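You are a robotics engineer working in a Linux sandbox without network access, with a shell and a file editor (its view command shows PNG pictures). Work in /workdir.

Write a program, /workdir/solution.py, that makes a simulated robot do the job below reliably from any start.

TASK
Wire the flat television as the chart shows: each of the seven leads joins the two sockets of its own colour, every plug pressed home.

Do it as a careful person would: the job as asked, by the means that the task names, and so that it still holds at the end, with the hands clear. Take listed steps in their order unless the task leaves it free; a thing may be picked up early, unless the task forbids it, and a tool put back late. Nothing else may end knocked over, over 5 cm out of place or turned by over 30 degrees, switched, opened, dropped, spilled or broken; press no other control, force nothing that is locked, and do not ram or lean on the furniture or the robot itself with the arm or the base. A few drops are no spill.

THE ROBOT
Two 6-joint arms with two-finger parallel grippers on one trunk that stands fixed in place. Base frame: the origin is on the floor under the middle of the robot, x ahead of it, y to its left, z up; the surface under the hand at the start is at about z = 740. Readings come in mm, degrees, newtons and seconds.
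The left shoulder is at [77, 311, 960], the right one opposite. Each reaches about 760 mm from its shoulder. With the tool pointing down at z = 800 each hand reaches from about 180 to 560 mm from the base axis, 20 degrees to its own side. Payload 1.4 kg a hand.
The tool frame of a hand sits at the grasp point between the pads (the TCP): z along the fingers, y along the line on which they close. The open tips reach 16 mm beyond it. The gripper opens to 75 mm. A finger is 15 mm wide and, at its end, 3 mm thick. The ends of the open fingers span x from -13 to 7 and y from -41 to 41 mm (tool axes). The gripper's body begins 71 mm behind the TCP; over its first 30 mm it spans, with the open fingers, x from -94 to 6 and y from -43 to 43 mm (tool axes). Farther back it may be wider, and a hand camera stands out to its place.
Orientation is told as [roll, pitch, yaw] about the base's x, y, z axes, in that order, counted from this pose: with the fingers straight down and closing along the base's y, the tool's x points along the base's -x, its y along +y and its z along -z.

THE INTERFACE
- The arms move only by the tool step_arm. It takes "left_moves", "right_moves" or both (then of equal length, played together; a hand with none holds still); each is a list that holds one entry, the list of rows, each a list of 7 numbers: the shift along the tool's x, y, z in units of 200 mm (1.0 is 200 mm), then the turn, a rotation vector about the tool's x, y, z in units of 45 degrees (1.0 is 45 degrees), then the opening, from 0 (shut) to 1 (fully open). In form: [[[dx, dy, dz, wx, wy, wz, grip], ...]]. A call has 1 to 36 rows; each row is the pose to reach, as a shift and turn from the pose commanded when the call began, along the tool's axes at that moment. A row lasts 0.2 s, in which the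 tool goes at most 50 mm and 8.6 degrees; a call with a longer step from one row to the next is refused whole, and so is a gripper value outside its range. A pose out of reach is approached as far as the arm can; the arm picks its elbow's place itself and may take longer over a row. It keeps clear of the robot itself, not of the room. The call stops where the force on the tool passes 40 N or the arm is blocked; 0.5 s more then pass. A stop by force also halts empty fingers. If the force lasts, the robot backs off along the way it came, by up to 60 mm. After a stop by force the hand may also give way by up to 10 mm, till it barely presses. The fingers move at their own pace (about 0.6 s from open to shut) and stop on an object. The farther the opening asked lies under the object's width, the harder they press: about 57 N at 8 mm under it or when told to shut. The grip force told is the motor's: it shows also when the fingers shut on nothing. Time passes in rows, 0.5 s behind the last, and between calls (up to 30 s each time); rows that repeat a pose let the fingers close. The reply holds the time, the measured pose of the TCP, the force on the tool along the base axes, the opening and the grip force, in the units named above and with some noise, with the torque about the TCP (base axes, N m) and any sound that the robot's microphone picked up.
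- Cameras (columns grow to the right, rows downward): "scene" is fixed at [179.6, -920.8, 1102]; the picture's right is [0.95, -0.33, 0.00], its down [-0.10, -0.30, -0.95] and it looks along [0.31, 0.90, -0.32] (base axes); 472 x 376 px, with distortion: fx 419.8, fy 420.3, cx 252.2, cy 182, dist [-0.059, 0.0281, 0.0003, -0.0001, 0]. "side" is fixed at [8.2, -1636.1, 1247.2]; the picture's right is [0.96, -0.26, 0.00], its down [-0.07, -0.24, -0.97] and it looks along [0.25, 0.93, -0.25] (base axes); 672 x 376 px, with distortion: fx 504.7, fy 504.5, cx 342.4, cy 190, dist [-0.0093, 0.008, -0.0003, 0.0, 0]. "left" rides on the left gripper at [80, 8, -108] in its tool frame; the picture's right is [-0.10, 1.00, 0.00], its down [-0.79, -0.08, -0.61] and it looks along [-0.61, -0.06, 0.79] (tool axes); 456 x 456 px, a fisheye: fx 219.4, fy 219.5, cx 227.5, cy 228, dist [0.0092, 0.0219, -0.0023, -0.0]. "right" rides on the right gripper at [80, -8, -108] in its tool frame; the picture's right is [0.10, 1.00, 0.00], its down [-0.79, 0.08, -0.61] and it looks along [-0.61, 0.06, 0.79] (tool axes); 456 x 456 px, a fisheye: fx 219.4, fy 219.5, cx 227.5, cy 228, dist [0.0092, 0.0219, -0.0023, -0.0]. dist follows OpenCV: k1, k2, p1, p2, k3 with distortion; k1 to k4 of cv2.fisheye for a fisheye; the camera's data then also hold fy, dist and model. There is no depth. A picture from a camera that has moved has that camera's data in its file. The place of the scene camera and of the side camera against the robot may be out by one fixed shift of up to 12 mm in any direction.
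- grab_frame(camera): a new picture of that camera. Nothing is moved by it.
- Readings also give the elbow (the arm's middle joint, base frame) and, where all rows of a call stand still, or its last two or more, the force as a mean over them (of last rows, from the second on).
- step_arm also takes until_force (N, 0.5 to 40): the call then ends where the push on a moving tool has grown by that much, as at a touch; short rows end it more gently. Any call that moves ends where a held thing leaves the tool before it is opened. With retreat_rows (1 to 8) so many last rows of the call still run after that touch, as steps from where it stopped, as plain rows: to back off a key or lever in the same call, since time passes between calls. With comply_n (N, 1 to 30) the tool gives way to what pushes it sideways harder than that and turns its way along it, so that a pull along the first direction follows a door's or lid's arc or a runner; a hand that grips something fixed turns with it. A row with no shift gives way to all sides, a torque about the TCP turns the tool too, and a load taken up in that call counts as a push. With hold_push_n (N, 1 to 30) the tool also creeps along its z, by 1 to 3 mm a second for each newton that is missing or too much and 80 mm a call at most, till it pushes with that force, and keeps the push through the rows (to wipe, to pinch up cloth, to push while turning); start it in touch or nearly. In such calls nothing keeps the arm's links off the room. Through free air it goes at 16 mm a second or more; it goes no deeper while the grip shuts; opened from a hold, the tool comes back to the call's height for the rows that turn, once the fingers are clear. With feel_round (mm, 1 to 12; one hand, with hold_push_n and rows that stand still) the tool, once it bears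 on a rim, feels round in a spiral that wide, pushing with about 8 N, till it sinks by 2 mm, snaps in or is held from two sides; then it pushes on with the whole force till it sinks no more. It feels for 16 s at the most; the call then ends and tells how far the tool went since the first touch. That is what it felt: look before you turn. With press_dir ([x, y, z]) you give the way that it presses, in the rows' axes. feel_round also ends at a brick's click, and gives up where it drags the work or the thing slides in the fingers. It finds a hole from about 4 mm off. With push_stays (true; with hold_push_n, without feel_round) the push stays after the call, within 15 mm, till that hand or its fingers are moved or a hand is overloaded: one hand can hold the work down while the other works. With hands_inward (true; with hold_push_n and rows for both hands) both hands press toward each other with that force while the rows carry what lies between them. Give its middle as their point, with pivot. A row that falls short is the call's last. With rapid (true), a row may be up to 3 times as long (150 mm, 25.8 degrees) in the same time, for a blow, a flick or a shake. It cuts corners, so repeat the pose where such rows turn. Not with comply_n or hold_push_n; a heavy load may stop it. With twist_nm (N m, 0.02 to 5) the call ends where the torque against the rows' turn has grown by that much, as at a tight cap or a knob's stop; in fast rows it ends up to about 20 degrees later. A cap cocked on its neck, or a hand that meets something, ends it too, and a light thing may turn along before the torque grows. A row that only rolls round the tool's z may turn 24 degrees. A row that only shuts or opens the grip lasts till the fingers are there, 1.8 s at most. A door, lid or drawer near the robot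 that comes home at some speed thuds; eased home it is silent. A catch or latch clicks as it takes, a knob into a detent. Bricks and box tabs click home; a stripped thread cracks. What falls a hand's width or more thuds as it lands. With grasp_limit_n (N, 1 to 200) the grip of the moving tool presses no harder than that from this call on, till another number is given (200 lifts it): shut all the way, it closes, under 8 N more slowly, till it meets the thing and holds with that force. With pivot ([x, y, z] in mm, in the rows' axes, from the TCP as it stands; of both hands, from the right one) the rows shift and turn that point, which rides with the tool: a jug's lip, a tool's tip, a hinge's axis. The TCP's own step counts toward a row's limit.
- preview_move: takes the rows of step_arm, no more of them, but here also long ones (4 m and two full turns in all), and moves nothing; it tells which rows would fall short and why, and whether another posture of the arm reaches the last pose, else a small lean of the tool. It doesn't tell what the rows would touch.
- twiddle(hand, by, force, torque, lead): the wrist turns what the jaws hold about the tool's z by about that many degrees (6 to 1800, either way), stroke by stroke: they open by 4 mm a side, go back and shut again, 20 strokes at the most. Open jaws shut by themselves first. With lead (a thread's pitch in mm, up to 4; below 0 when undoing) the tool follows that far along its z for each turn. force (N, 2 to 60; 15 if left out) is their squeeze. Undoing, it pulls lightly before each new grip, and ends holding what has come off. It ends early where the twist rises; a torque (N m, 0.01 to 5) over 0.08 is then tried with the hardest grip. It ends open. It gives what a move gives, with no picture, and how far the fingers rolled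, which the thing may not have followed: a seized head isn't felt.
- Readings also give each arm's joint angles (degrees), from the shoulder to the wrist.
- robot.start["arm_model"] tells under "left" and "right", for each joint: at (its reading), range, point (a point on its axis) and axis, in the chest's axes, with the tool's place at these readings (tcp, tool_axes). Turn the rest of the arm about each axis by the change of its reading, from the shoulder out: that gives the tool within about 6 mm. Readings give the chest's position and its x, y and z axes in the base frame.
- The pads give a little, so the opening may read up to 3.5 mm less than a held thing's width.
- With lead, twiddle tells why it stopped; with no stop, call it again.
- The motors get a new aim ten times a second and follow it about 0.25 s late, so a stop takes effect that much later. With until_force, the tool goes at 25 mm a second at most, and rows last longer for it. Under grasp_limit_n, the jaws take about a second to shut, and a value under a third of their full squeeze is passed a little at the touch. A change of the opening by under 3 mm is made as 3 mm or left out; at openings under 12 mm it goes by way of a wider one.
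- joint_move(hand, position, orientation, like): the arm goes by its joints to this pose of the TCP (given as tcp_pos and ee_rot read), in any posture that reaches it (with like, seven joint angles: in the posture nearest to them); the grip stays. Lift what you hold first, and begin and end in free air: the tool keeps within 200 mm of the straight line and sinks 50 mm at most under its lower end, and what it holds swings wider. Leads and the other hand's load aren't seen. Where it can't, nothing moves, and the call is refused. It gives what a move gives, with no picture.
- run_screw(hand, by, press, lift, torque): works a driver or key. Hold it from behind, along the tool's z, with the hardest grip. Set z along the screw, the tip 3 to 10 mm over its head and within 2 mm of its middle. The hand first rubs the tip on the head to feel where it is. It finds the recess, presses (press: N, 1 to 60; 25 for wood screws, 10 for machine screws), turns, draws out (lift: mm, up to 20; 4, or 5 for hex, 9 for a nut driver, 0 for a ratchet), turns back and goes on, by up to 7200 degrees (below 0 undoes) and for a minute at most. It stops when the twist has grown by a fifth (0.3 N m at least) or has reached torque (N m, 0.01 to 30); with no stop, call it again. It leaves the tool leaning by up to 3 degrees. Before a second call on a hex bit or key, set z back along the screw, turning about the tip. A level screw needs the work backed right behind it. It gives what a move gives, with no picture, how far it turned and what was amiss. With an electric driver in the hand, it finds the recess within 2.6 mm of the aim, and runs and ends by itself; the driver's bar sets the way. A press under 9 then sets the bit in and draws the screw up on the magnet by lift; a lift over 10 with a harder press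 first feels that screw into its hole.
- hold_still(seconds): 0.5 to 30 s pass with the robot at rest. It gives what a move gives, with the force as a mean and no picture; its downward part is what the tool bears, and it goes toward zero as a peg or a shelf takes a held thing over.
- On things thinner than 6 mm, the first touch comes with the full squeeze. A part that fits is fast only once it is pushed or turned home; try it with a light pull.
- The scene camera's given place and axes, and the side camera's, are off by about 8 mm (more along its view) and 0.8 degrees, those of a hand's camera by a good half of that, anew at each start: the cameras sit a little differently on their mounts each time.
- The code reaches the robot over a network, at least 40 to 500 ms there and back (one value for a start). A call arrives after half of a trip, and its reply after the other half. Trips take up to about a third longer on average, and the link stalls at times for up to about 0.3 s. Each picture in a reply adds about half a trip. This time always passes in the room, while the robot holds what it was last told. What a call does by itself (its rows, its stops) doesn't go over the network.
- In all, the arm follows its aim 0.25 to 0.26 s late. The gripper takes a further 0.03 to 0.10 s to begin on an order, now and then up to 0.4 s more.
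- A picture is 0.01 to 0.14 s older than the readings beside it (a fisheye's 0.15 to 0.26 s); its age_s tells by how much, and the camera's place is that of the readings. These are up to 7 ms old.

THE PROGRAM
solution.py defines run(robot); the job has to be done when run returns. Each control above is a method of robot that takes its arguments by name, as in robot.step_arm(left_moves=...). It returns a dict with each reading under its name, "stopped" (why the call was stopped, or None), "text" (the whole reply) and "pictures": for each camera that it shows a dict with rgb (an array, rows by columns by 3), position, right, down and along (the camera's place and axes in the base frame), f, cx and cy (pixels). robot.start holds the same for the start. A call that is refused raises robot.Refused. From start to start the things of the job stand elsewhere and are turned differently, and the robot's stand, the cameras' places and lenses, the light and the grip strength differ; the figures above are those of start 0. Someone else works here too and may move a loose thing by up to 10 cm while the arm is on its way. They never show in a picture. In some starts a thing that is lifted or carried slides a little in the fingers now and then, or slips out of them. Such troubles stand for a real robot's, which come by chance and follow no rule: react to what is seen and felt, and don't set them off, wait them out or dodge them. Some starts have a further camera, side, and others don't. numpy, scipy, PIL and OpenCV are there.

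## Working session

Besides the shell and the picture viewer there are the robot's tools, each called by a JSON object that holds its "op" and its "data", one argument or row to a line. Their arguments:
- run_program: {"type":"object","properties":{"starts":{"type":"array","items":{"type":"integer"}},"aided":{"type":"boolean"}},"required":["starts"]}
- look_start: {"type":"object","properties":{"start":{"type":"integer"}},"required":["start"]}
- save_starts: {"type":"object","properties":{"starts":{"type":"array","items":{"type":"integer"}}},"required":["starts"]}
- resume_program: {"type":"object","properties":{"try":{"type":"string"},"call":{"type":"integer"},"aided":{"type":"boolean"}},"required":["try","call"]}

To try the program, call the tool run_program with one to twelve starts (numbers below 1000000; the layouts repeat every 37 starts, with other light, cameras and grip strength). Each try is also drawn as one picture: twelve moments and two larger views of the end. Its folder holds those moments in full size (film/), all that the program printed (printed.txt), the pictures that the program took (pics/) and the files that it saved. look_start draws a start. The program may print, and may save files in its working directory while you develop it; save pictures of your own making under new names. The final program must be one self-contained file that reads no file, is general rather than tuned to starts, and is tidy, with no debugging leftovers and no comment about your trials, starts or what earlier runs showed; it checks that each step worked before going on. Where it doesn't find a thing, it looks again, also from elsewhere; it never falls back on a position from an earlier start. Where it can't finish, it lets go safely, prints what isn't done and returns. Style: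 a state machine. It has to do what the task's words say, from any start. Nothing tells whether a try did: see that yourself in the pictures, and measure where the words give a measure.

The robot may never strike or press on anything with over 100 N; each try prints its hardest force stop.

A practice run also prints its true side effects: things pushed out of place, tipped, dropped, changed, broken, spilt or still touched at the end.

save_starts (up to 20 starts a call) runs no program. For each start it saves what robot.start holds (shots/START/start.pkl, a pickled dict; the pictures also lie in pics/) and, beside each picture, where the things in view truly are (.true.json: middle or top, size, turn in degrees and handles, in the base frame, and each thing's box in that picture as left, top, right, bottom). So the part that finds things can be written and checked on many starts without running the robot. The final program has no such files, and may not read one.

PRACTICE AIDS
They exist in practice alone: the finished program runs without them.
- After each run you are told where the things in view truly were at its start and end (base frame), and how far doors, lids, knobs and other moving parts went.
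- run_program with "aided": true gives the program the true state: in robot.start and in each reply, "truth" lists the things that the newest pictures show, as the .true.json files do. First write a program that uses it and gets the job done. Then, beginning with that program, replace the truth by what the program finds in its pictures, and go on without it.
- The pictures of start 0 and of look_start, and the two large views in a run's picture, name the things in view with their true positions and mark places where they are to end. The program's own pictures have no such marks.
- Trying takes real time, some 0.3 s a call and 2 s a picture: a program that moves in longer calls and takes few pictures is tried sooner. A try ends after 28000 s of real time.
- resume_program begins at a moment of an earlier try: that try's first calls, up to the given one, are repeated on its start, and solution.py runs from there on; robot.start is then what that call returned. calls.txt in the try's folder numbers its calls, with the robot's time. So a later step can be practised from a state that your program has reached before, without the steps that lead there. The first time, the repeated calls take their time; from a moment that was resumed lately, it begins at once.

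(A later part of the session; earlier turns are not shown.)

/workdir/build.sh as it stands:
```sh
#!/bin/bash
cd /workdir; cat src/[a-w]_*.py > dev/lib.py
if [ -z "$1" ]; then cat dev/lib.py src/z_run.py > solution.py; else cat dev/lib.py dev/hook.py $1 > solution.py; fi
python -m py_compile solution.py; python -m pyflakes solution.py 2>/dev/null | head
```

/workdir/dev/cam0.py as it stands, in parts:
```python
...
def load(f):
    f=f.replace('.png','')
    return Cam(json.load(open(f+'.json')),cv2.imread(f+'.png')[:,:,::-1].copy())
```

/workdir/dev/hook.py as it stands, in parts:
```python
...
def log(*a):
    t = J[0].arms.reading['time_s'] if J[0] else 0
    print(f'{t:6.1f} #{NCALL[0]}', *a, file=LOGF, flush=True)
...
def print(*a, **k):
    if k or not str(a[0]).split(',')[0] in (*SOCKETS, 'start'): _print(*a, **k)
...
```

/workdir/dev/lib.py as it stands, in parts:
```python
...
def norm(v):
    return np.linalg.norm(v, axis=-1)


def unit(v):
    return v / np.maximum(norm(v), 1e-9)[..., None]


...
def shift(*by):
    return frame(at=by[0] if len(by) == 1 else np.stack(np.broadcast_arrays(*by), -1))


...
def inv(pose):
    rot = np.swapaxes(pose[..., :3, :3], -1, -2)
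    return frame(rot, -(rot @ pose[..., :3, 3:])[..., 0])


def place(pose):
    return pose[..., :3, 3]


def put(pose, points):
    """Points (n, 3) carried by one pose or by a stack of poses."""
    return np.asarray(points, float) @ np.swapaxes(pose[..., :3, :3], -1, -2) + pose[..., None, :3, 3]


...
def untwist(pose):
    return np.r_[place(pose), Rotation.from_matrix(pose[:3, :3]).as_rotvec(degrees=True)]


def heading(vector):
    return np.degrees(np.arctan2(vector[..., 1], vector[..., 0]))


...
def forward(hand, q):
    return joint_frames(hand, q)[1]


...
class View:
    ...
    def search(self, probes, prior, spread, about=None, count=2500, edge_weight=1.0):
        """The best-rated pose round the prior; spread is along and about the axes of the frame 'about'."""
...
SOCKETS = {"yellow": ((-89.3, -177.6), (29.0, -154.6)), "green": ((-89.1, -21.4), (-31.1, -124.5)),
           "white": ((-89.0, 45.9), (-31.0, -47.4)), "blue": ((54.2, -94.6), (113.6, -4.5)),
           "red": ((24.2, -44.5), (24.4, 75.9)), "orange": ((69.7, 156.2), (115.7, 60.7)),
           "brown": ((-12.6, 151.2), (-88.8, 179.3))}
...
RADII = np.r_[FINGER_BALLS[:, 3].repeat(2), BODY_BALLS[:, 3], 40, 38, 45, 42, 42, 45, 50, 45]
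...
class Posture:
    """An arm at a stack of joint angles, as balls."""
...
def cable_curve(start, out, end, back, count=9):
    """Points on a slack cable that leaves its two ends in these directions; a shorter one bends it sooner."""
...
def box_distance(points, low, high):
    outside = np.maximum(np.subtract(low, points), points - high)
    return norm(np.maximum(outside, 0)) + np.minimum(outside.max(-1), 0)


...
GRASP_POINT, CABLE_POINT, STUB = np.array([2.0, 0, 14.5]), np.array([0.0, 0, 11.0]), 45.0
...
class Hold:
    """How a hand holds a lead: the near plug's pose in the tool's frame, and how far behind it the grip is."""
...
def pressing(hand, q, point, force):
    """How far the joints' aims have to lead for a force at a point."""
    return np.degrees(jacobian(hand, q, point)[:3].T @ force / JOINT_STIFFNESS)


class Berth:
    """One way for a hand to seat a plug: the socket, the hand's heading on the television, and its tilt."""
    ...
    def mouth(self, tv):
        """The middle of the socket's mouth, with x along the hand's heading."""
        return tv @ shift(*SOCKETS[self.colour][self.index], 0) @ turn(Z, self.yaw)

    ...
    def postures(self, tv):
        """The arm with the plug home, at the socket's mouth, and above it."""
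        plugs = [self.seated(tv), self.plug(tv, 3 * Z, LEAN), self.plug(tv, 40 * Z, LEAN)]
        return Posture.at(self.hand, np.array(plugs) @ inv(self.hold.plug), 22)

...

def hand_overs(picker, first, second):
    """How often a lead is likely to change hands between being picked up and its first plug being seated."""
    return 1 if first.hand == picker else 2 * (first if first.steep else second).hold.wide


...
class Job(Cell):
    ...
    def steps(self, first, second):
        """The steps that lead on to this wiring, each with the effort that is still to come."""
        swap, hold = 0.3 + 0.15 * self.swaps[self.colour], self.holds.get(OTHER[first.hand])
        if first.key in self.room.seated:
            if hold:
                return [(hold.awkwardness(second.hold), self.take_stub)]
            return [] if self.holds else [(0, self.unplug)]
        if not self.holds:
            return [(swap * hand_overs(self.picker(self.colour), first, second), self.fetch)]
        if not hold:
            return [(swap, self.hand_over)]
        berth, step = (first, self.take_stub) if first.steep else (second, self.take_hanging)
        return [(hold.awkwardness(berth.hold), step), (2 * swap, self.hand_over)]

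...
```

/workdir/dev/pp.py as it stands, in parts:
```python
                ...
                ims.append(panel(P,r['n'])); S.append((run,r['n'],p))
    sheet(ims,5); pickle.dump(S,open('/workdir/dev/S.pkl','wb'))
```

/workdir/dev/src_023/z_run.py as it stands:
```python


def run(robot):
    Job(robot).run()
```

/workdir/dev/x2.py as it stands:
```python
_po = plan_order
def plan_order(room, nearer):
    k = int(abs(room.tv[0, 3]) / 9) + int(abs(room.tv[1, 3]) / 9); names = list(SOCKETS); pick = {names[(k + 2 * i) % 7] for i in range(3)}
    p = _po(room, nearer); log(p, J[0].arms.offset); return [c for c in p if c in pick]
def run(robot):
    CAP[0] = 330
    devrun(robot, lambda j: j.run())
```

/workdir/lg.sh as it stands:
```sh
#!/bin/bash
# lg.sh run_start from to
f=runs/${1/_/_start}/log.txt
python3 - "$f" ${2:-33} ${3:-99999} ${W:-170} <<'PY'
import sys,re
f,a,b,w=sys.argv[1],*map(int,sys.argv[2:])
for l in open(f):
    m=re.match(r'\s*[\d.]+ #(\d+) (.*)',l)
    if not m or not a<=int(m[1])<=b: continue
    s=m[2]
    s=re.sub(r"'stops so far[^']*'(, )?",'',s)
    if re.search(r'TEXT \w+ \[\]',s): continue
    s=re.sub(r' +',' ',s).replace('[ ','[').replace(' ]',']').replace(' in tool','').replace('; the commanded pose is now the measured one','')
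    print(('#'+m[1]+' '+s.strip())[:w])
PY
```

```bash
cd /workdir && ls runs | tr '\n' ' ' | cut -c1-1500; echo; cat dev/lv.py; cat > dev/roll.py <<'EOF'
import sys,pickle,glob,re
sys.path.insert(0,'/workdir/dev')
from lib import *
np.set_printoptions(precision=0,suppress=True,linewidth=200)
def transport(pts, v):
    t=unit(np.diff(pts,axis=0))
    for a,b in zip(t[:-1],t[1:]):
        ax=np.cross(a,b); s=norm(ax)
        if s>1e-9: v=Rotation.from_rotvec(ax/s*np.arctan2(s,a@b)).apply(v)
    return v,t[-1]
for d in sorted(sum((glob.glob(f'/workdir/runs/{r}_start*') for r in sys.argv[1:]),[])):
    try: L=pickle.load(open(d+'/L.pkl','rb'))
    except: continue
    last=None; prev={}
    for r in L:
        if 'berth' in r: last=r['berth']; 
        if r['state'] in('fetch','hand_over','take_stub'):
            for f in r['fits']:
                if f[0]=='plug' and f[5]>0.6 and r['gap']<5:
                    loc=inv(r['tool'])@f[4]; H=Hold(loc)
                    if r['state']!='take_stub' or not last or last[1]!=r['colour']: prev[r['colour']]=round(H.roll); continue
                    sock=r['tv']@shift(*SOCKETS[last[1]][last[2]],20)
                    pinch=put(r['tool'],[CABLE_POINT])[0]; way=-r['tool'][:3,0]
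                    c=cable_curve(place(sock),Z,pinch,way,40)
                    c2=cable_curve(pinch,-0.3*way,place(f[4])-10*f[4][:3,2],-0.3*f[4][:3,2],10)
                    v,t=transport(np.vstack([c,c2[1:],place(f[4])]),sock[:3,0])
                    tw=(heading(f[4][:3,:3].T@v)+90)%180-90
                    print(d.split('/')[-1],r['n'],r['colour'],'before',prev.get(r['colour']),'roll',round(H.roll),'tilt',round(H.tilt),'y',round(loc[1,3]),'twist',round(tw),'rel',pinch-place(sock),'way',(way*10))
EOF
./build.sh dev/x2.py; python dev/roll.py 022 023 024
```

```text
002_start0 003_start0 004_start0 005_start2 006_start2 007_start0 007_start2 007_start5 007_start9 008_start2 009_start2 010_start2 011_start2 011_start5 012_start2 013_start2 014_start2 015_start2 016_start2 017_start2 018_start2 019_start0 019_start12 019_start15 019_start17 019_start18 019_start3 020_start17 020_start2 020_start6 021_start17 021_start2 021_start6 021_start9 022_start17 022_start2 022_start6 022_start9 023_start17 023_start2 023_start6 023_start9 024_start0 024_start1 024_start10 024_start11 024_start12 024_start13 024_start14 024_start3 024_start4 024_start5 024_start7 024_start8 

from u import *
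def looks(run):
    d=glob.glob(f'/workdir/runs/{run}')[0]; L=pickle.load(open(d+'/L.pkl','rb'))
    fs=sorted((f for f in glob.glob(d+'/pics/*.png') if '/000_' not in f),key=lambda f:int(os.path.basename(f).split('_')[0]))
    for r,f in zip(L,fs): r['file']=f
    return L
def mkview(r):
    p=dict(r['pic']); p['rgb']=cv2.imdecode(p['rgb'],1) if p['rgb'] is not None else cv2.imread(r['file'])[:,:,::-1]; return View(p,r['tool'],r['mount'],r['gap'],r['bal'])
def show(r,rad=45,sc=4,gain=150,draw=True):
    v=mkview(r); pts=[]; c=None; t=f"#{r['n']} {r['h'][0]} {r['state']}"
    for f in r['fits']:
        if f[0]=='plug':
            _,col,prior,spread,pose,fo=f; P=PLUGS[col].outline(v,pose)[0]; pts.append((v.project(put(pose,P)),(0,0,255) if not pts else (255,0,255))); c=v.project(put(pose,[(0,0,3)]))[0]; t+=f' {fo:.2f}'
        if f[0]=='tv':
            P=TV_SHARP.outline(v,f[1])[0]; pts.append((v.project(put(f[1],P)),(255,255,0)))
        if f[0]=='lead' and f[2] is not None and f[3]>.4: pts.append((v.project(f[2]),(0,0,255)))
    if c is None or rad>200: c=(228,228); sc=rad*sc/228; rad=228
    return label(crop(v,c,rad,sc,pts if draw else [],gain),t)
if __name__=='__main__':
    ims=[]; rad=float(os.environ.get('R',45)); sc=float(os.environ.get('S',340))/2/rad
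    for a in sys.argv[1:]:
        run,ns=a.split(':'); L=looks(run.replace('_','_start'))
        for n in ns.split(','):
            lo,hi=(n.split('-')*2)[:2]
            ims+=[show(r,rad,sc,draw=not os.environ.get('RAW')) for r in L if int(lo)<=r['n']<=int(hi)]
    sheet(ims,int(os.environ.get('N',4)))
024_start0 174 orange before 50 roll 70 tilt 78 y 1 twist 65 rel [-40.  52.  85.] way [4. 2. 9.]
024_start10 74 blue before -89 roll 7 tilt 99 y 5 twist 16 rel [-57. -51. 102.] way [ 2. -2. 10.]
024_start10 79 blue before -89 roll 21 tilt 96 y 3 twist -84 rel [-101.    3.   74.] way [-5. -6.  7.]
024_start10 97 blue before -89 roll 53 tilt 92 y 4 twist -25 rel [-47. -51. 100.] way [ 3. -2.  9.]
024_start10 114 blue before -89 roll -13 tilt 99 y -7 twist -37 rel [-36. -69.  97.] way [-9. -4.  1.]
024_start10 119 blue before -89 roll -8 tilt 106 y -1 twist 40 rel [-72. -48.  96.] way [-3. -2.  9.]
024_start10 134 blue before -89 roll 18 tilt 104 y 5 twist 3 rel [-69. -56.  97.] way [-1. -2. 10.]
024_start11 155 red before 79 roll -27 tilt 81 y -6 twist -8 rel [-43.  60. 112.] way [3. 2. 9.]
024_start11 160 red before 79 roll 57 tilt 81 y 7 twist 8 rel [ 42.  42. 124.] way [-3.  3.  9.]
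024_start11 165 red before 79 roll -64 tilt 80 y -2 twist -15 rel [-80.  28.  90.] way [-2.  3.  9.]
024_start12 71 green before 79 roll -23 tilt 96 y -5 twist 3 rel [ 55. -54.  95.] way [-3. -2.  9.]
024_start12 76 green before 79 roll -43 tilt 74 y 4 twist 52 rel [-51. -78.  78.] way [-2. -3.  9.]
024_start12 91 green before 79 roll -50 tilt 61 y 12 twist -81 rel [-44. -54.  99.] way [ 3. -2.  9.]
024_start12 107 green before 79 roll -50 tilt 57 y 23 twist -78 rel [-35. -63. 103.] way [ 5. -1.  9.]
024_start13 69 green before 60 roll -35 tilt 77 y -20 twist -50 rel [ 57. -16. 100.] way [-5. -4.  8.]
024_start13 85 green before 60 roll -36 tilt 68 y -20 twist -43 rel [ 52. -19.  99.] way [-4. -3.  9.]
024_start14 176 red before 72 roll -61 tilt 80 y -2 twist 36 rel [-41.  58. 121.] way [ 2.  2. 10.]
024_start3 103 green before 82 roll 85 tilt 101 y -6 twist 67 rel [-42.  64. 108.] way [4. 2. 9.]
024_start3 118 green before 82 roll -78 tilt 104 y -5 twist 49 rel [-59.  57. 103.] way [3. 2. 9.]
024_start3 133 green before 82 roll -25 tilt 107 y 9 twist 63 rel [88. 47. 70.] way [-6.  4.  7.]
024_start3 138 green before 82 roll -22 tilt 107 y 6 twist -77 rel [ 22.  21. 111.] way [-7.  1.  7.]
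024_start3 247 red before 78 roll -58 tilt 100 y -7 twist 12 rel [-50.  45. 116.] way [5. 1. 9.]
024_start3 267 red before 78 roll -47 tilt 95 y 4 twist 47 rel [-65.  48. 110.] way [-3.  1.  9.]
024_start3 272 red before 78 roll 4 tilt 84 y 5 twist 70 rel [ 46.  26. 124.] way [-3.  1.  9.]
024_start3 277 red before 78 roll -89 tilt 92 y -2 twist 75 rel [-32. -34. 116.] way [ 0.  2. 10.]
024_start3 282 red before 78 roll 7 tilt 85 y -1 twist 34 rel [66. 45. 99.] way [ 0.  2. 10.]
024_start3 288 red before 78 roll 3 tilt 86 y 9 twist 40 rel [69. 49. 86.] way [-5.  3.  8.]
024_start3 305 red before 78 roll 54 tilt 90 y 6 twist -19 rel [64. 49. 89.] way [-4.  3.  9.]
024_start3 310 red before 78 roll -64 tilt 95 y 7 twist -18 rel [ 43.   2. 107.] way [-5.  0.  9.]
024_start3 315 red before 78 roll -62 tilt 94 y 1 twist 15 rel [-57.  39. 103.] way [-1.  2. 10.]
024_start5 187 yellow before 61 roll 18 tilt 83 y -7 twist -54 rel [-36.  62. 113.] way [4. 3. 9.]
024_start5 202 yellow before 61 roll -13 tilt 82 y 0 twist 52 rel [59. 41. 92.] way [-1.  3. 10.]
024_start5 326 orange before -80 roll -58 tilt 87 y 10 twist -59 rel [ -5.  51. 136.] way [-9.  2.  4.]
024_start7 257 yellow before 52 roll 38 tilt 96 y -2 twist -69 rel [ 51. -79. 112.] way [-6. -2.  8.]
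024_start8 150 blue before 38 roll 60 tilt 77 y 7 twist 14 rel [-27.  60. 120.] way [-9.  3.  1.]
024_start8 155 blue before 38 roll 47 tilt 83 y 7 twist -5 rel [-57.  19. 116.] way [-10.  -1.   3.]
024_start8 276 yellow before 26 roll 89 tilt 102 y -1 twist -68 rel [-52. -74. 123.] way [ 2. -2. 10.]
024_start8 281 yellow before 26 roll 65 tilt 97 y -3 twist -31 rel [-56. -66. 104.] way [ 2. -3.  9.]
```

```bash
cd /workdir && cat > dev/blk.py <<'EOF'
import sys,pickle,glob,re
sys.path.insert(0,'/workdir/dev')
from lib import *
np.set_printoptions(precision=0,suppress=True,linewidth=200)
rows=[]
for d in sorted(glob.glob('/workdir/runs/024_start*')):
    L=pickle.load(open(d+'/L.pkl','rb')); B=[r for r in L if 'berth' in r]
    lines=open(d+'/log.txt').read().split('\n'); st=None
    for i,l in enumerate(lines):
        m=re.match(r'\s*[\d.]+ #(\d+) (.*)',l)
        if not m: continue
        n=int(m[1]); s=m[2]
        if re.match(r'[A-Z_]{4,} ',s) and not s.startswith('SETBACK'): st=s.split()[0]
        if st!='SEAT': continue
        b=[r for r in B if r['n']<=n]
        if not b: continue
        r=b[-1]; hand=r['berth'][0]; be=Berth(*r['berth']); q=be.postures(r['tv']).q[0]
        def lead(f):
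            dq=pressing(hand,q,place(be.mouth(r['tv'])),-f*Z); t=untwist(inv(forward(hand,q))@forward(hand,q+dq)); return f'{norm(t[:3]):.0f}mm {norm(t[3:]):.0f}deg {dq}'
        if s.strip().startswith('push'):
            f=np.array(re.findall(r'\[(.*?)\]',s)[0].split(),float); 
            if abs(f[2])>12: rows.append((d[-7:],n,r['berth'][3],'ok',round(-f[2]),lead(-f[2]),re.findall(r'\[(.*?)\]',s)[1]))
        if 'stopped in row' in s: rows.append((d[-7:],n,r['berth'][3],re.search(r'stopped in row (.*?);',s)[1][:60],'snap' in s,'per10N',lead(10)))
seen=set()
for r in rows:
    k=(r[0],r[2],r[3],r[4],r[5],r[6] if r[3]!='ok' else 0)
    if k not in seen: print(*r)
    seen.add(k)
EOF
python dev/blk.py | sed -E 's/ +/ /g' | cut -c1-150
```

```text
_start0 85 0 19 (left hand): the force on the tool passed its limit at 40 False per10N 92mm 16deg [ 0. 4. 3. 9. -2. 0.]
_start0 98 0 ok 13 119mm 20deg [ 0. 5. 3. 12. -2. 0.] 2.6 -3.1 10.3
_start0 138 0 22 (left hand): the arm was blocked (hand on something outsi False per10N 92mm 16deg [ 0. 4. 3. 9. -2. 0.]
_start0 169 0 6 (left hand): the arm was blocked True per10N 92mm 16deg [ 0. 4. 3. 9. -2. 0.]
_start0 169 0 6 (left hand): the arm was blocked False per10N 92mm 16deg [ 0. 4. 3. 9. -2. 0.]
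_start0 193 0 9 (right hand): the arm was blocked (hand on the other arm) False per10N 92mm 16deg [ 0. 4. 3. 9. -2. 0.]
_start0 196 0 7 (right hand): the arm was blocked (hand on the other arm) False per10N 92mm 16deg [ 0. 4. 3. 9. -2. 0.]
_start1 62 90 ok 13 83mm 17deg [ 0. 3. 2. 10. 4. -0.] 1.6 -1.2 8.7
_start1 76 90 ok 22 140mm 28deg [ 0. 6. 4. 18. 6. -0.] 1.1 -0.7 6.1
_start1 77 90 ok 27 171mm 35deg [ 0. 7. 5. 22. 8. -0.] 0.6 0.1 6.1
_start1 79 90 ok 31 195mm 40deg [ 0. 8. 6. 25. 9. -0.] 1.3 0. 6.9
_start1 80 90 ok 35 218mm 45deg [ 0. 9. 7. 28. 10. -0.] 0.4 -0.2 6.8
_start1 93 90 ok 13 84mm 17deg [ 0. 3. 3. 11. 4. -0.] -0.5 -1.3 10.7
start10 69 0 22 (right hand): the arm was blocked True per10N 87mm 14deg [ 0. 4. 3. 7. -3. 0.]
start10 69 0 22 (right hand): the arm was blocked False per10N 87mm 14deg [ 0. 4. 3. 7. -3. 0.]
start10 226 90 ok 13 65mm 13deg [ 0. 4. 2. 4. 8. -0.] -4.5 -4.8 13.7
start10 228 90 ok 22 109mm 21deg [ 0. 6. 4. 6. 13. -0.] -3.6 -0.8 24.9
start10 229 90 ok 27 133mm 26deg [ 0. 8. 5. 8. 16. -0.] -1.7 -0.1 28.5
start10 231 90 ok 31 152mm 30deg [ 0. 9. 5. 9. 19. -0.] -5. 0.9 31.6
start10 232 90 ok 35 170mm 34deg [ 0. 10. 6. 10. 21. -0.] 2. -0.5 34.8
start11 147 -90 ok 13 84mm 14deg [ 0. 5. 3. 5. 8. -0.] -4.1 5.9 13.4
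start11 149 -90 ok 22 140mm 24deg [ 0. 8. 5. 8. 13. -0.] -1.1 3.4 23.5
start11 150 -90 6 (left hand): the arm was blocked True per10N 65mm 11deg [ 0. 4. 2. 3. 6. -0.]
start11 150 -90 6 (left hand): the arm was blocked False per10N 65mm 11deg [ 0. 4. 2. 3. 6. -0.]
start11 180 -90 9 (right hand): the force on the tool passed its limit at 44 False per10N 65mm 11deg [ 0. 4. 2. 3. 6. -0.]
start11 183 -90 7 (right hand): the force on the tool passed its limit at 47 False per10N 65mm 11deg [ 0. 4. 2. 3. 6. -0.]
start12 62 90 ok 13 78mm 15deg [ 0. 4. 3. 7. 6. -0.] -0.2 -4.6 12.5
start12 64 90 ok 22 131mm 25deg [ 0. 7. 4. 12. 11. -0.] -2.5 -3.8 22. 
start13 62 90 ok 13 93mm 17deg [ 0. 4. 3. 9. 5. -0.] 1.2 -3.8 14.2
start13 64 90 6 (right hand): the force on the tool passed its limit at 40 True per10N 72mm 13deg [ 0. 3. 2. 7. 4. -0.]
start13 64 90 6 (right hand): the force on the tool passed its limit at 40 False per10N 72mm 13deg [ 0. 3. 2. 7. 4. -0.]
start13 215 90 6 (left hand): the arm was blocked (arm near the other arm) False per10N 72mm 13deg [ 0. 3. 2. 7. 4. -0.]
start13 216 90 2 (left hand): the arm was blocked (arm near the other arm) False per10N 72mm 13deg [ 0. 3. 2. 7. 4. -0.]
start14 167 -90 ok 13 72mm 14deg [ 0. 4. 2. 6. 7. -0.] -2.5 6.3 14.6
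start14 169 -90 ok 22 121mm 24deg [ 0. 6. 4. 11. 11. -0.] -0.8 3.8 23.6
start14 191 -90 8 (right hand): the arm was blocked (hand on the other arm) False per10N 56mm 11deg [ 0. 3. 2. 5. 5. -0.]
_start3 94 -90 ok 13 76mm 15deg [ 0. 4. 2. 8. 6. -0.] -0.4 5.8 13.6
_start3 96 -90 ok 22 127mm 25deg [ 0. 6. 4. 13. 10. -0.] -2.3 4.2 23.7
_start3 158 -90 ok 13 51mm 10deg [ 0. 3. 2. 4. 5. -0.] -2.5 4. 12.6
_start3 160 -90 ok 22 85mm 18deg [ 0. 5. 4. 8. 8. -0.] -2.6 1.2 23.6
_start3 161 -90 ok 27 104mm 22deg [ 0. 6. 4. 9. 10. -0.] -0.5 -0.3 27.8
_start3 163 -90 ok 31 119mm 25deg [ 0. 6. 5. 11. 12. -0.] 1.5 0.7 30.8
_start3 164 -90 ok 35 134mm 28deg [ 0. 7. 6. 12. 13. -0.] -3.9 1.3 35.5
_start3 238 -90 ok 13 64mm 13deg [ 0. 4. 2. 4. 8. -0.] -2.9 4.8 14.1
_start3 240 -90 ok 22 107mm 22deg [ 0. 6. 4. 7. 13. -0.] -0.9 1.5 21.2
_start5 179 -90 ok 13 88mm 17deg [ 0. 4. 3. 10. 4. -0.] 0.5 4.4 14. 
_start5 181 -90 ok 22 148mm 29deg [ 0. 6. 5. 17. 7. -0.] -1.8 3.4 22.6
_start5 182 -90 5 (left hand): the force on the tool passed its limit at 40 True per10N 69mm 13deg [ 0. 3. 2. 8. 3. -0.]
_start5 182 -90 5 (left hand): the force on the tool passed its limit at 40 False per10N 69mm 13deg [ 0. 3. 2. 8. 3. -0.]
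_start5 215 -90 9 (right hand): the arm was blocked (hand on the other arm) False per10N 69mm 13deg [ 0. 3. 2. 8. 3. -0.]
_start5 218 -90 9 (right hand): the force on the tool passed its limit at 40 False per10N 69mm 13deg [ 0. 3. 2. 8. 3. -0.]
_start5 317 -90 ok 13 60mm 11deg [ 0. 4. 2. 1. 8. -0.] -3.3 4.2 13.3
_start5 319 -90 ok 22 100mm 18deg [ 0. 7. 4. 1. 14. -0.] -3. 3.1 21.3
_start7 226 0 ok 13 94mm 18deg [ 0. 4. 3. 11. -4. 0.] -4.6 -4.3 0.2
_start7 252 0 6 (right hand): the arm was blocked True per10N 73mm 14deg [ 0. 3. 2. 8. -3. 0.]
_start7 252 0 6 (right hand): the arm was blocked False per10N 73mm 14deg [ 0. 3. 2. 8. -3. 0.]
_start7 274 0 10 (left hand): the arm was blocked (hand on the other arm) False per10N 73mm 14deg [ 0. 3. 2. 8. -3. 0.]
_start7 277 0 8 (left hand): the arm was blocked (hand on the other arm) False per10N 73mm 14deg [ 0. 3. 2. 8. -3. 0.]
_start8 104 0 22 (left hand): the arm was blocked False per10N 97mm 16deg [ 0. 4. 3. 9. -2. 0.]
_start8 145 0 22 (left hand): the arm was blocked True per10N 97mm 16deg [ 0. 4. 3. 9. -2. 0.]
_start8 179 0 22 (left hand): the arm was blocked False per10N 90mm 15deg [ 0. 4. 3. 8. -3. 0.]
_start8 265 90 ok 13 80mm 14deg [ 0. 5. 3. 4. 8. -0.] -8. -4.4 10.2
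_start8 267 90 ok 22 133mm 23deg [ 0. 8. 4. 6. 13. -0.] -5.5 -1.6 19. 
_start8 268 90 ok 27 162mm 28deg [ 0. 10. 5. 8. 16. -0.] 0.1 0.1 25.5
_start8 270 90 ok 31 185mm 32deg [ 0. 11. 6. 9. 19. -0.] -6.2 0.9 27.2
_start8 271 90 6 (right hand): the arm was blocked True per10N 62mm 10deg [ 0. 4. 2. 3. 6. -0.]
_start8 271 90 6 (right hand): the arm was blocked False per10N 62mm 10deg [ 0. 4. 2. 3. 6. -0.]
_start8 305 0 ok 13 87mm 17deg [ 0. 4. 3. 10. -4. 0.] 3.3 3.9 4.2
```

```bash
cd /workdir && ls runs/024_start8 && sed -n '103,106p;144,147p' runs/024_start8/calls.txt | cut -c1-300; W=260 ./lg.sh 024_1 72 82;  W=200 ./lg.sh 024_8 100 106; W=200 ./lg.sh 024_8 141 147
```

```text
L.pkl
calls.txt
film
film.png
log.txt
pics
printed.txt
solution.py
103 210.5 s step_arm
104 216.2 s step_arm
105 217.7 s step_arm
106 219.5 s step_arm
144 294.7 s step_arm
145 300.3 s step_arm
146 301.2 s step_arm
147 302.9 s step_arm
#72 plug r 0.85 [1.8 0.1 14.8] 53 -89 d [0.1 -0. -0. 0. -0. 1.] err
#72 tip [-8.4 -0.2 1.4] h -3.6 rot [-11.3 18. 2.2]
#74 TEXT step_arm ["right hand out of reach, approached as far as the arm can: row 4 (row 4: the arm would meet the robot's body; short by 6.0 mm and 1.0 degrees)"]
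#74 push [-1.2 5.5 -12.9] F [1.5 -1.7 5.5]
#75 plug r 0.74 [1.8 0.2 14.8] 53 -88 d [0.2 -0. -0.1 0. -0.2 1.5] err
#75 tip [-2.8 -0.5 -0.4] h -1.9 rot [-11.7 16.7 1.3]
#75 ENTER ('right', ('green', 0), 90, False) [-3.2 -2.2 0.5] (17.0, 12.0) True
#76 TEXT step_arm ["right hand out of reach, approached as far as the arm can: row 1 (row 1: the arm would meet the robot's body; short by 22.0 mm and 4.0 degrees)"]
#76 push [-0.4 1.7 -22.] F [1.1 -0.7 6.1]
#77 TEXT step_arm ["right hand out of reach, approached as far as the arm can: row 1 (row 1: the arm would meet the robot's body; short by 19.0 mm and 3.0 degrees)"]
#77 push [-0.4 1.8 -27.] F [0.6 0.1 6.1]
#78 TEXT step_arm ["right hand out of reach, approached as far as the arm can: row 1 (row 1: the arm would meet the robot's body; short by 35.0 mm and 5.0 degrees)"]
#78 push [-0.4 1.8 -27.] F [1.8 0.7 6.1]
#79 TEXT step_arm ["right hand out of reach, approached as far as the arm can: row 1 (row 1: the arm would meet the robot's body; short by 21.0 mm and 3.0 degrees)"]
#79 push [-0.5 1.8 -31.] F [1.3 0. 6.9]
#80 TEXT step_arm ["right hand out of reach, approached as far as the arm can: row 1 (row 1: the arm would meet the robot's body; short by 25.0 mm and 4.0 degrees)"]
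#80 push [-0.6 1.8 -35.] F [0.4 -0.2 6.8]
#81 push [-0. 0. -1.] F [-0.6 -1.9 6.1]
#82 plug r 0.94 [1.6 0.3 14.7] 53 -90 d [0.3 0. -0.2 0. -0.1 0.4] err
#82 tip [-1.9 -0.1 -0.7] h -1.1 rot [-0.7 -0.2 1.8]
#82 PRESS ('green', 0) 90 False False
#100 plug l 0.74 [1.3 -0. 17.2] 53 -1 d [-0. -0. -0. 0.6 0. -1.] err [4.7 0.2 -0.1]
#100 tip [-3.1 -3. 11.2] h 9.7 rot [-11.3 13.9 2.3] true [-7.8 -3.1 11.3] 0.0 19
#102 plug l 0.80 [1.3 0. 17.3] 53 -1 d [-0. 0. 0. 0.4 0. -1.2] err [5. 0.8 0.2]
#102 tip [-2.7 -3.4 9.8] h 8.6 rot [-11.6 13.9 1.4] true [-7.7 -4.1 9.6] -1.0 19
#104 TEXT step_arm ['stopped in row 22 (left hand): the arm was blocked']
#104 SETBACK a move was stopped (stopped in row 22 (left hand): the arm was blocked)
#104 RECOVER blue {'right': (44, 90, 38), 'left': (0, 53, -1)}
#105 SEAT blue [('left', ('blue', 1), 0, False), ('left', ('blue', 0), 0, False)] {'right': (44, 90, 38), 'left': (0, 53, -1)}
#105 opt 6 0.01 [596.3 -4.4 897.4 77.8 59.3 -0.9] 0.1
#141 plug l 0.90 [2.3 -0.1 14.3] 51 0 d [-0. -0.1 0. 0.5 0. 0.2] err [5.3 0.9 0.1]
#141 tip [-2.7 -5. 9.6] h 8.3 rot [-12.6 14. 1.7] true [-8. -5.7 9.6] 2.0 17
#143 plug l 0.80 [2.3 -0.1 14.3] 51 0 d [-0. -0.1 -0. 0.5 0. 0.3] err [5.3 0.5 -0.]
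#143 tip [-3.6 -4.2 7.5] h 5.7 rot [-12.2 14.1 1.2] true [-8.9 -4.5 7.6] 1.0 17
#145 TEXT step_arm ['heard: snap', 'stopped in row 22 (left hand): the arm was blocked']
#145 SETBACK a move was stopped (stopped in row 22 (left hand): the arm was blocked)
#145 RECOVER blue {'right': (44, 90, 38), 'left': (0, 51, 0)}
#146 grip left 26 gap 26.0 z [614.4 88.3 801.5]
#147 TAKE_STUB blue [('left', ('blue', 1), 0, False), ('left', ('blue', 0), 0, False)] {'right': (44, 90, 38)}
#147 opt 6 0.12 [594.6 140.1 922.8 73.2 67.5 -85.7] 0.5
```

```bash
cd /workdir && cat > dev/oor.py <<'EOF'
import sys,glob,re,collections
for d in sorted(glob.glob(f'/workdir/runs/{sys.argv[1]}_start*')):
    out=collections.OrderedDict(); st=None
    for l in open(d+'/log.txt'):
        m=re.match(r'\s*[\d.]+ #(\d+) (.*)',l)
        if not m: continue
        n=int(m[1]); s=m[2]
        if re.match(r'[A-Z_]{4,} ',s) and not s.startswith('SETBACK'): st=s.split()[0]+str(n)
        for k in re.findall(r"(\w+) hand out of reach[^(]*\(row \d+: ([^;]*); short by ([\d.]+) mm",s):
            out.setdefault((st,k[0][0],k[1].replace('the arm would meet','')),[]).append(f'{n}:{k[2][:-2]}')
    if out: print(d.split('/')[-1],*[f'{k[0]} {k[1]}{k[2]} {v[0]}{"+"+str(len(v)-1) if len(v)>1 else ""} |' for k,v in out.items()])
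EOF
python dev/oor.py 024; cat > dev/t5.py <<'EOF'
import sys,pickle,glob,re
sys.path.insert(0,'/workdir/dev')
from lib import *
np.set_printoptions(precision=0,suppress=True,linewidth=200)
for run,n in (('024_start1',75),('024_start1',200),('024_start12',63),('024_start13',63),('024_start5',180),('024_start3',95)):
    L=pickle.load(open(f'/workdir/runs/{run}/L.pkl','rb')); r=[r for r in L if 'berth' in r and r['n']<=n][-1]
    be=Berth(*r['berth']); q=be.postures(r['tv']).q[0]; hand=be.hand; print(run,r['berth'],place(be.mouth(r['tv'])),q,heading(r['tv'][:3,0]))
    for f in (0,6,13,22):
        P=Posture(hand,q+pressing(hand,q,place(be.mouth(r['tv'])),-f*Z),12); c=box_distance(P.balls,(-200,-435,0),(168,435,846))-RADII
        print('  ',f,place(P.tool),round(c.min()),c.argmin(),P.balls[c.argmin()])
EOF
python dev/t5.py
```

```text
024_start0 SEAT86 l the other arm 111:8+6 |
024_start1 SEAT56 r the robot's body 62:10+27 | SEAT176 r the robot's body 186:9+16 |
024_start12 UNPLUG146 l the robot's body 147:11+1 | UNPLUG172 r the robot's body 173:10+1 |
024_start13 UNPLUG117 r the robot's body 118:5 | HAND_OVER143 l the other arm 159:3 | HAND_OVER143 r the other arm 162:15+6 | RECOVER175 r the other arm 176:11 | HAND_OVER176 r the other arm 177:12+7 | RECOVER193 r the other arm 194:9 | HAND_OVER194 ljoint 6 at its end (1 is at the shoulder) 195:9 | HAND_OVER194 r the other arm 198:8 | SEAT214 l the other arm 215:8 | SEAT215 l the other arm 216:8 | SEAT215 r the other arm 216:12 |
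024_start5 RECOVER231 ljoint 4 at its end (1 is at the shoulder) 232:11 |
024_start7 SEAT214 l the other arm 215:9 | SEAT214 r the other arm 217:9+13 | RECOVER325 ljoint 4 at its end (1 is at the shoulder) 326:10 |
024_start8 SEAT167 rjoint 4 at its end (1 is at the shoulder) 168:9 |
024_start1 ('right', 'green', 0, 90, np.float64(52.0)) [239.  45. 780.] [ 52.  21. 143. -28.  60. -26.] 0.8310416536789632
   0 [240.  35. 800.] 30 27 [214. -26. 862.]
   6 [226.  10. 774.] 16 27 [203. -43. 844.]
   13 [207. -23. 749.] 3 27 [190. -65. 827.]
   22 [181. -68. 724.] -17 27 [170. -95. 810.]
024_start1 ('right', 'green', 0, 90, np.float64(52.0)) [239.  45. 780.] [ 52.  21. 143. -28.  60. -26.] 0.8310416536789632
   0 [240.  35. 800.] 30 27 [214. -26. 862.]
   6 [226.  10. 774.] 16 27 [203. -43. 844.]
   13 [207. -23. 749.] 3 27 [190. -65. 827.]
   22 [181. -68. 724.] -17 27 [170. -95. 810.]
024_start12 ('right', 'green', 0, 90, np.float64(52.0)) [363.  47. 780.] [ 36.  35. 112.   0.  47. -48.] 7.07499838089663
   0 [364.  37. 800.] 160 27 [346. -27. 862.]
   6 [350.  17. 773.] 147 27 [334. -40. 842.]
   13 [331.  -8. 745.] 132 27 [319. -56. 821.]
   22 [303. -43. 715.] 111 27 [298. -78. 799.]
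024_start13 ('right', 'green', 0, 90, np.float64(52.0)) [359. 100. 780.] [ 43.  39. 108.  -6.  53. -36.] 2.7128669449270983
   0 [360.  90. 800.] 150 27 [337.  28. 862.]
   6 [343.  66. 768.] 137 27 [324.  12. 837.]
   13 [322.  36. 735.] 120 27 [307.  -8. 812.]
   22 [290.  -6. 701.] 97 27 [284. -35. 786.]
024_start5 ('left', 'yellow', 0, -90, np.float64(52.0)) [296. -66. 780.] [ 47.  28. 130. -22.  59. -28.] 1.9481866092859135
   0 [296. -56. 800.] 82 26 [268.   5. 862.]
   6 [280. -31. 771.] 68 26 [255.  21. 841.]
   13 [258.   1. 743.] 52 26 [239.  42. 821.]
   22 [228.  45. 715.] 30 26 [217.  71. 800.]
024_start3 ('left', 'green', 1, -90, np.float64(52.0)) [345. -18. 780.] [ 35.  29. 124.  -7.  48. -45.] -3.089131512139648
   0 [345.  -8. 800.] 136 26 [323.  54. 862.]
   6 [330.  11. 775.] 123 26 [310.  66. 844.]
   13 [310.  35. 749.] 108 26 [295.  82. 826.]
   22 [281.  69. 723.] 86 26 [273. 104. 806.]
```

View /workdir/start0/pics/000_side.png

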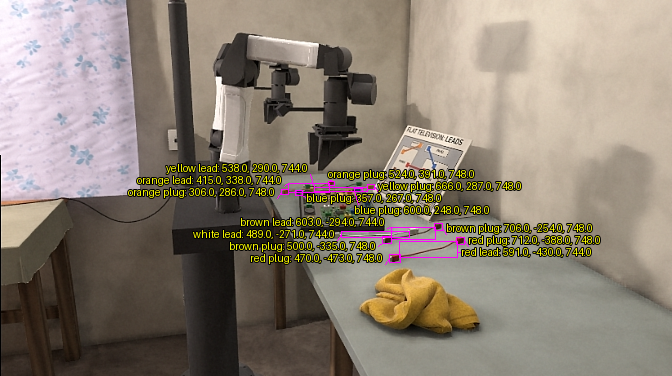

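```bash
cd /workdir && W=140 ./lg.sh 024_12 133 184 | grep -v "opt\|TEXT step_arm ..left hand out"; W=140 ./lg.sh 024_0 199 212 | grep -v opt;  W=140 ./lg.sh 024_8 187 200 | grep -v opt; W=140 ./lg.sh 024_13 130 143 | grep -v opt
```

```text
#133 UNPLUG green [('left', ('green', 0), -90, False), ('left', ('green', 1), 0, False)] {}
#141 grip left 0 gap 12.3 z [361.1 49.8 798.]
#142 push [0. 0. 16.] F [-2. 3.2 -11.8]
#143 TEXT step_arm ['stopped in row 5 (left hand): the arm was blocked']
#143 SETBACK a move was stopped (stopped in row 5 (left hand): the arm was blocked)
#143 RECOVER green {}
#144 grip left 26 gap 26.2 z [362.1 50.4 799.7]
#146 UNPLUG green [('left', ('green', 0), 0, False), ('left', ('green', 1), 0, False)] {}
#154 grip left 0 gap 14.5 z [343.5 46.4 791.8]
#155 push [0. 0. 16.] F [-10.2 0.8 -4.5]
#156 TEXT step_arm ['stopped in row 5 (left hand): the arm was blocked']
#156 SETBACK a move was stopped (stopped in row 5 (left hand): the arm was blocked)
#156 RECOVER green {}
#157 grip left 26 gap 26.4 z [343. 44.1 794.]
#159 UNPLUG green [('right', ('green', 0), 90, False), ('right', ('green', 1), 90, False)] {}
#167 grip right 0 gap 12.1 z [360.3 44.3 798.1]
#168 push [0. 0. 16.] F [-1.9 -2.8 -10.9]
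#169 TEXT step_arm ['heard: pop', 'stopped in row 5 (right hand): the arm was blocked']
#169 SETBACK a move was stopped (stopped in row 5 (right hand): the arm was blocked)
#169 RECOVER green {}
#171 grip right 26 gap 26.2 z [369.5 50.3 812.1]
#172 UNPLUG green [('right', ('green', 0), 0, False), ('right', ('green', 1), 90, False)] {}
#173 TEXT step_arm ["right hand out of reach, approached as far as the arm can: row 20 (row 20: the arm would meet the robot's body; short b
#175 TEXT step_arm ["right hand out of reach, approached as far as the arm can: row 1 (row 1: the arm would meet the robot's body; short by 
#180 grip right 0 gap 28.2 z [359.8 41. 796.9]
#181 grip right 32 gap 32.1 z [360.8 41.3 796.5]
#182 SETBACK the plug does not come out
#182 RECOVER green {}
#184 FETCH blue [('left', ('blue', 0), -90, False), ('left', ('blue', 1), -90, False)] {}
#199 UNPLUG orange [('left', ('orange', 1), 0, False), ('left', ('orange', 0), 0, False)] {}
#207 grip left 0 gap 0.0 z [535.4 4.5 802.6]
#208 grip left 32 gap 32.0 z [535.5 4.6 802.6]
#209 SETBACK the plug does not come out
#209 RECOVER orange {}
#211 UNPLUG orange [('left', ('orange', 1), 0, True), ('left', ('orange', 0), 0, False)] {}
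#187 UNPLUG blue [('left', ('blue', 1), 0, False), ('left', ('blue', 0), 0, False)] {}
#195 grip left 0 gap 15.2 z [616.3 87.8 800.3]
#196 TEXT step_arm ['stopped in row 8 (left hand): the arm was blocked']
#196 SETBACK a move was stopped (stopped in row 8 (left hand): the arm was blocked)
#196 RECOVER blue {}
#197 grip left 26 gap 26.3 z [616. 86. 801.5]
#199 UNPLUG blue [('left', ('blue', 1), 0, False), ('left', ('blue', 0), 0, False)] {}
#130 UNPLUG green [('left', ('green', 0), -90, False), ('left', ('green', 1), 0, False)] {}
#138 grip left 0 gap 12.2 z [356.6 104.3 797.7]
#139 push [0. 0. 16.] F [-3.2 1.1 -12.]
#140 push [0. 0. 20.] F [-2.3 2.7 -14.5]
#141 TEXT step_arm ['heard: pop',]
#141 push [0. 0. 24.] F [1.2 1.3 -0.6]
#143 plug l 0.61 [-7.1 -0.6 22.9] 54 89 d [-0.6 12.2 -2. 1.5 -0.9 -1.1] err
#143 HAND_OVER green [('left', ('green', 0), -90, False), ('left', ('green', 1), 0, False)] {'left': (0, 54, 89)}
```

```bash
cd /workdir && cat > dev/sq.py <<'EOF'
import sys,glob,re
out={}
for d in sorted(sum((glob.glob(f'/workdir/runs/{r}_start*') for r in sys.argv[1:]),[])):
    st=None; last=None
    try: lines=open(d+'/log.txt').read().split('\n')
    except: continue
    for l in lines:
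        m=re.match(r'\s*[\d.]+ #(\d+) (.*)',l)
        if not m: continue
        n=int(m[1]); s=m[2]
        if re.match(r'[A-Z_]{4,} ',s) and not s.startswith('SETBACK'): st=s.split()[0]; col=s.split()[1]
        k=re.match(r'\s*plug \w ([\d.]+) in tool \[(.*?)\] (-?\d+) (-?\d+)',s)
        if k: last=k
        k=re.match(r'\s*grip \w+ 0 gap ([\d.]+)',s)
        if k and st in('TAKE_STUB','TAKE_HANGING','HAND_OVER'):
            r=int(last[4]); p=[round(float(x)) for x in last[2].split()]
            out.setdefault(st,[]).append((abs(r),f"{d.split('/')[-1].replace('_start','_')}#{n} r{r} t{last[3]} {p} g{k[1]}".replace(', ',',')))
for st,v in out.items(): print(st,' | '.join(x[1] for x in sorted(v)))
EOF
python dev/sq.py 024
```

```text
HAND_OVER 024_8#70 r0 t90 [46,1,11] g1.0 | 024_13#213 r-4 t91 [46,0,10] g1.1 | 024_0#54 r58 t90 [42,-4,11] g1.6 | 024_7#118 r67 t90 [44,1,11] g1.9 | 024_4#69 r70 t91 [45,0,10] g11.2 | 024_4#84 r70 t91 [44,0,11] g11.1 | 024_4#99 r71 t90 [45,1,10] g11.4 | 024_14#309 r76 t92 [45,1,9] g1.3 | 024_4#54 r80 t91 [47,2,10] g11.0 | 024_5#150 r80 t90 [47,-1,10] g1.7 | 024_12#216 r82 t90 [44,2,10] g5.5 | 024_12#306 r82 t91 [47,2,11] g5.7 | 024_7#62 r82 t92 [47,0,11] g1.1 | 024_12#326 r86 t89 [46,1,11] g5.7 | 024_10#314 r87 t90 [44,-1,9] g1.8 | 024_7#178 r-87 t91 [46,1,11] g2.1 | 024_3#65 r88 t90 [48,0,9] g1.4 | 024_1#303 r-89 t88 [33,1,10] g6.5 | 024_12#236 r89 t89 [45,1,11] g5.7 | 024_12#256 r89 t88 [46,1,12] g5.9 | 024_12#276 r-89 t90 [46,1,11] g5.7 | 024_13#303 r-89 t90 [47,0,12] g1.3 | 024_1#324 r90 t89 [34,3,10] g6.5 | 024_5#286 r90 t91 [45,-3,10] g2.0 | 024_7#82 r-90 t91 [46,0,9] g0.4
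TAKE_HANGING 024_0#158 r-1 t53 [4,0,13] g15.4 | 024_7#213 r-1 t51 [2,0,13] g15.1 | 024_0#74 r7 t49 [1,0,15] g15.4 | 024_10#60 r-7 t50 [2,0,16] g15.3 | 024_8#95 r11 t52 [3,0,16] g15.2 | 024_8#132 r17 t50 [2,0,14] g15.3 | 024_13#263 r24 t52 [2,-1,15] g18.7 | 024_5#306 r78 t50 [1,0,13] g12.2 | 024_10#217 r-83 t50 [4,0,16] g12.2 | 024_14#329 r85 t52 [2,2,16] g12.2 | 024_8#252 r-85 t53 [4,6,17] g12.0 | 024_1#55 r-87 t53 [2,0,15] g12.3 | 024_11#136 r-89 t52 [3,0,14] g12.2 | 024_12#55 r-89 t51 [4,1,15] g12.1 | 024_13#323 r-89 t53 [3,-1,15] g12.2 | 024_3#87 r89 t51 [1,-2,16] g12.2 | 024_5#170 r-89 t52 [2,0,13] g11.9 | 024_13#55 r-90 t52 [2,0,13] g12.1 | 024_14#160 r90 t51 [3,-2,14] g12.2 | 024_3#231 r90 t51 [2,0,15] g12.2
TAKE_STUB 024_5#211 r-3 t50 [1,1,15] g15.6 | 024_3#299 r9 t51 [2,-1,16] g19.7 | 024_8#164 r9 t52 [2,1,14] g15.2 | 024_3#256 r-12 t53 [3,-1,15] g15.3 | 024_13#100 r16 t39 [4,0,16] g19.4 | 024_3#324 r-16 t50 [2,0,13] g15.0 | 024_8#292 r17 t49 [0,-1,14] g15.3 | 024_11#176 r-25 t48 [2,1,14] g12.2 | 024_3#127 r-32 t51 [2,-3,14] g18.7 | 024_3#112 r-35 t51 [2,-3,15] g15.3 | 024_10#108 r-37 t47 [1,-2,14] g19.4 | 024_5#196 r65 t50 [1,0,13] g20.7 | 024_3#147 r-66 t40 [2,-1,16] g12.2 | 024_12#85 r-74 t54 [2,0,13] g14.3 | 024_7#270 r81 t51 [2,2,14] g12.4 | 024_14#187 r-84 t54 [2,-2,15] g12.4 | 024_0#189 r-86 t53 [0,0,13] g12.7
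```

```bash
cd /workdir && R=110 S=380 python dev/lv.py 024_4:48,53 024_12:210,215 024_1:297,302 024_13:262 024_3:298 && echo ok
```

```text
ok
```

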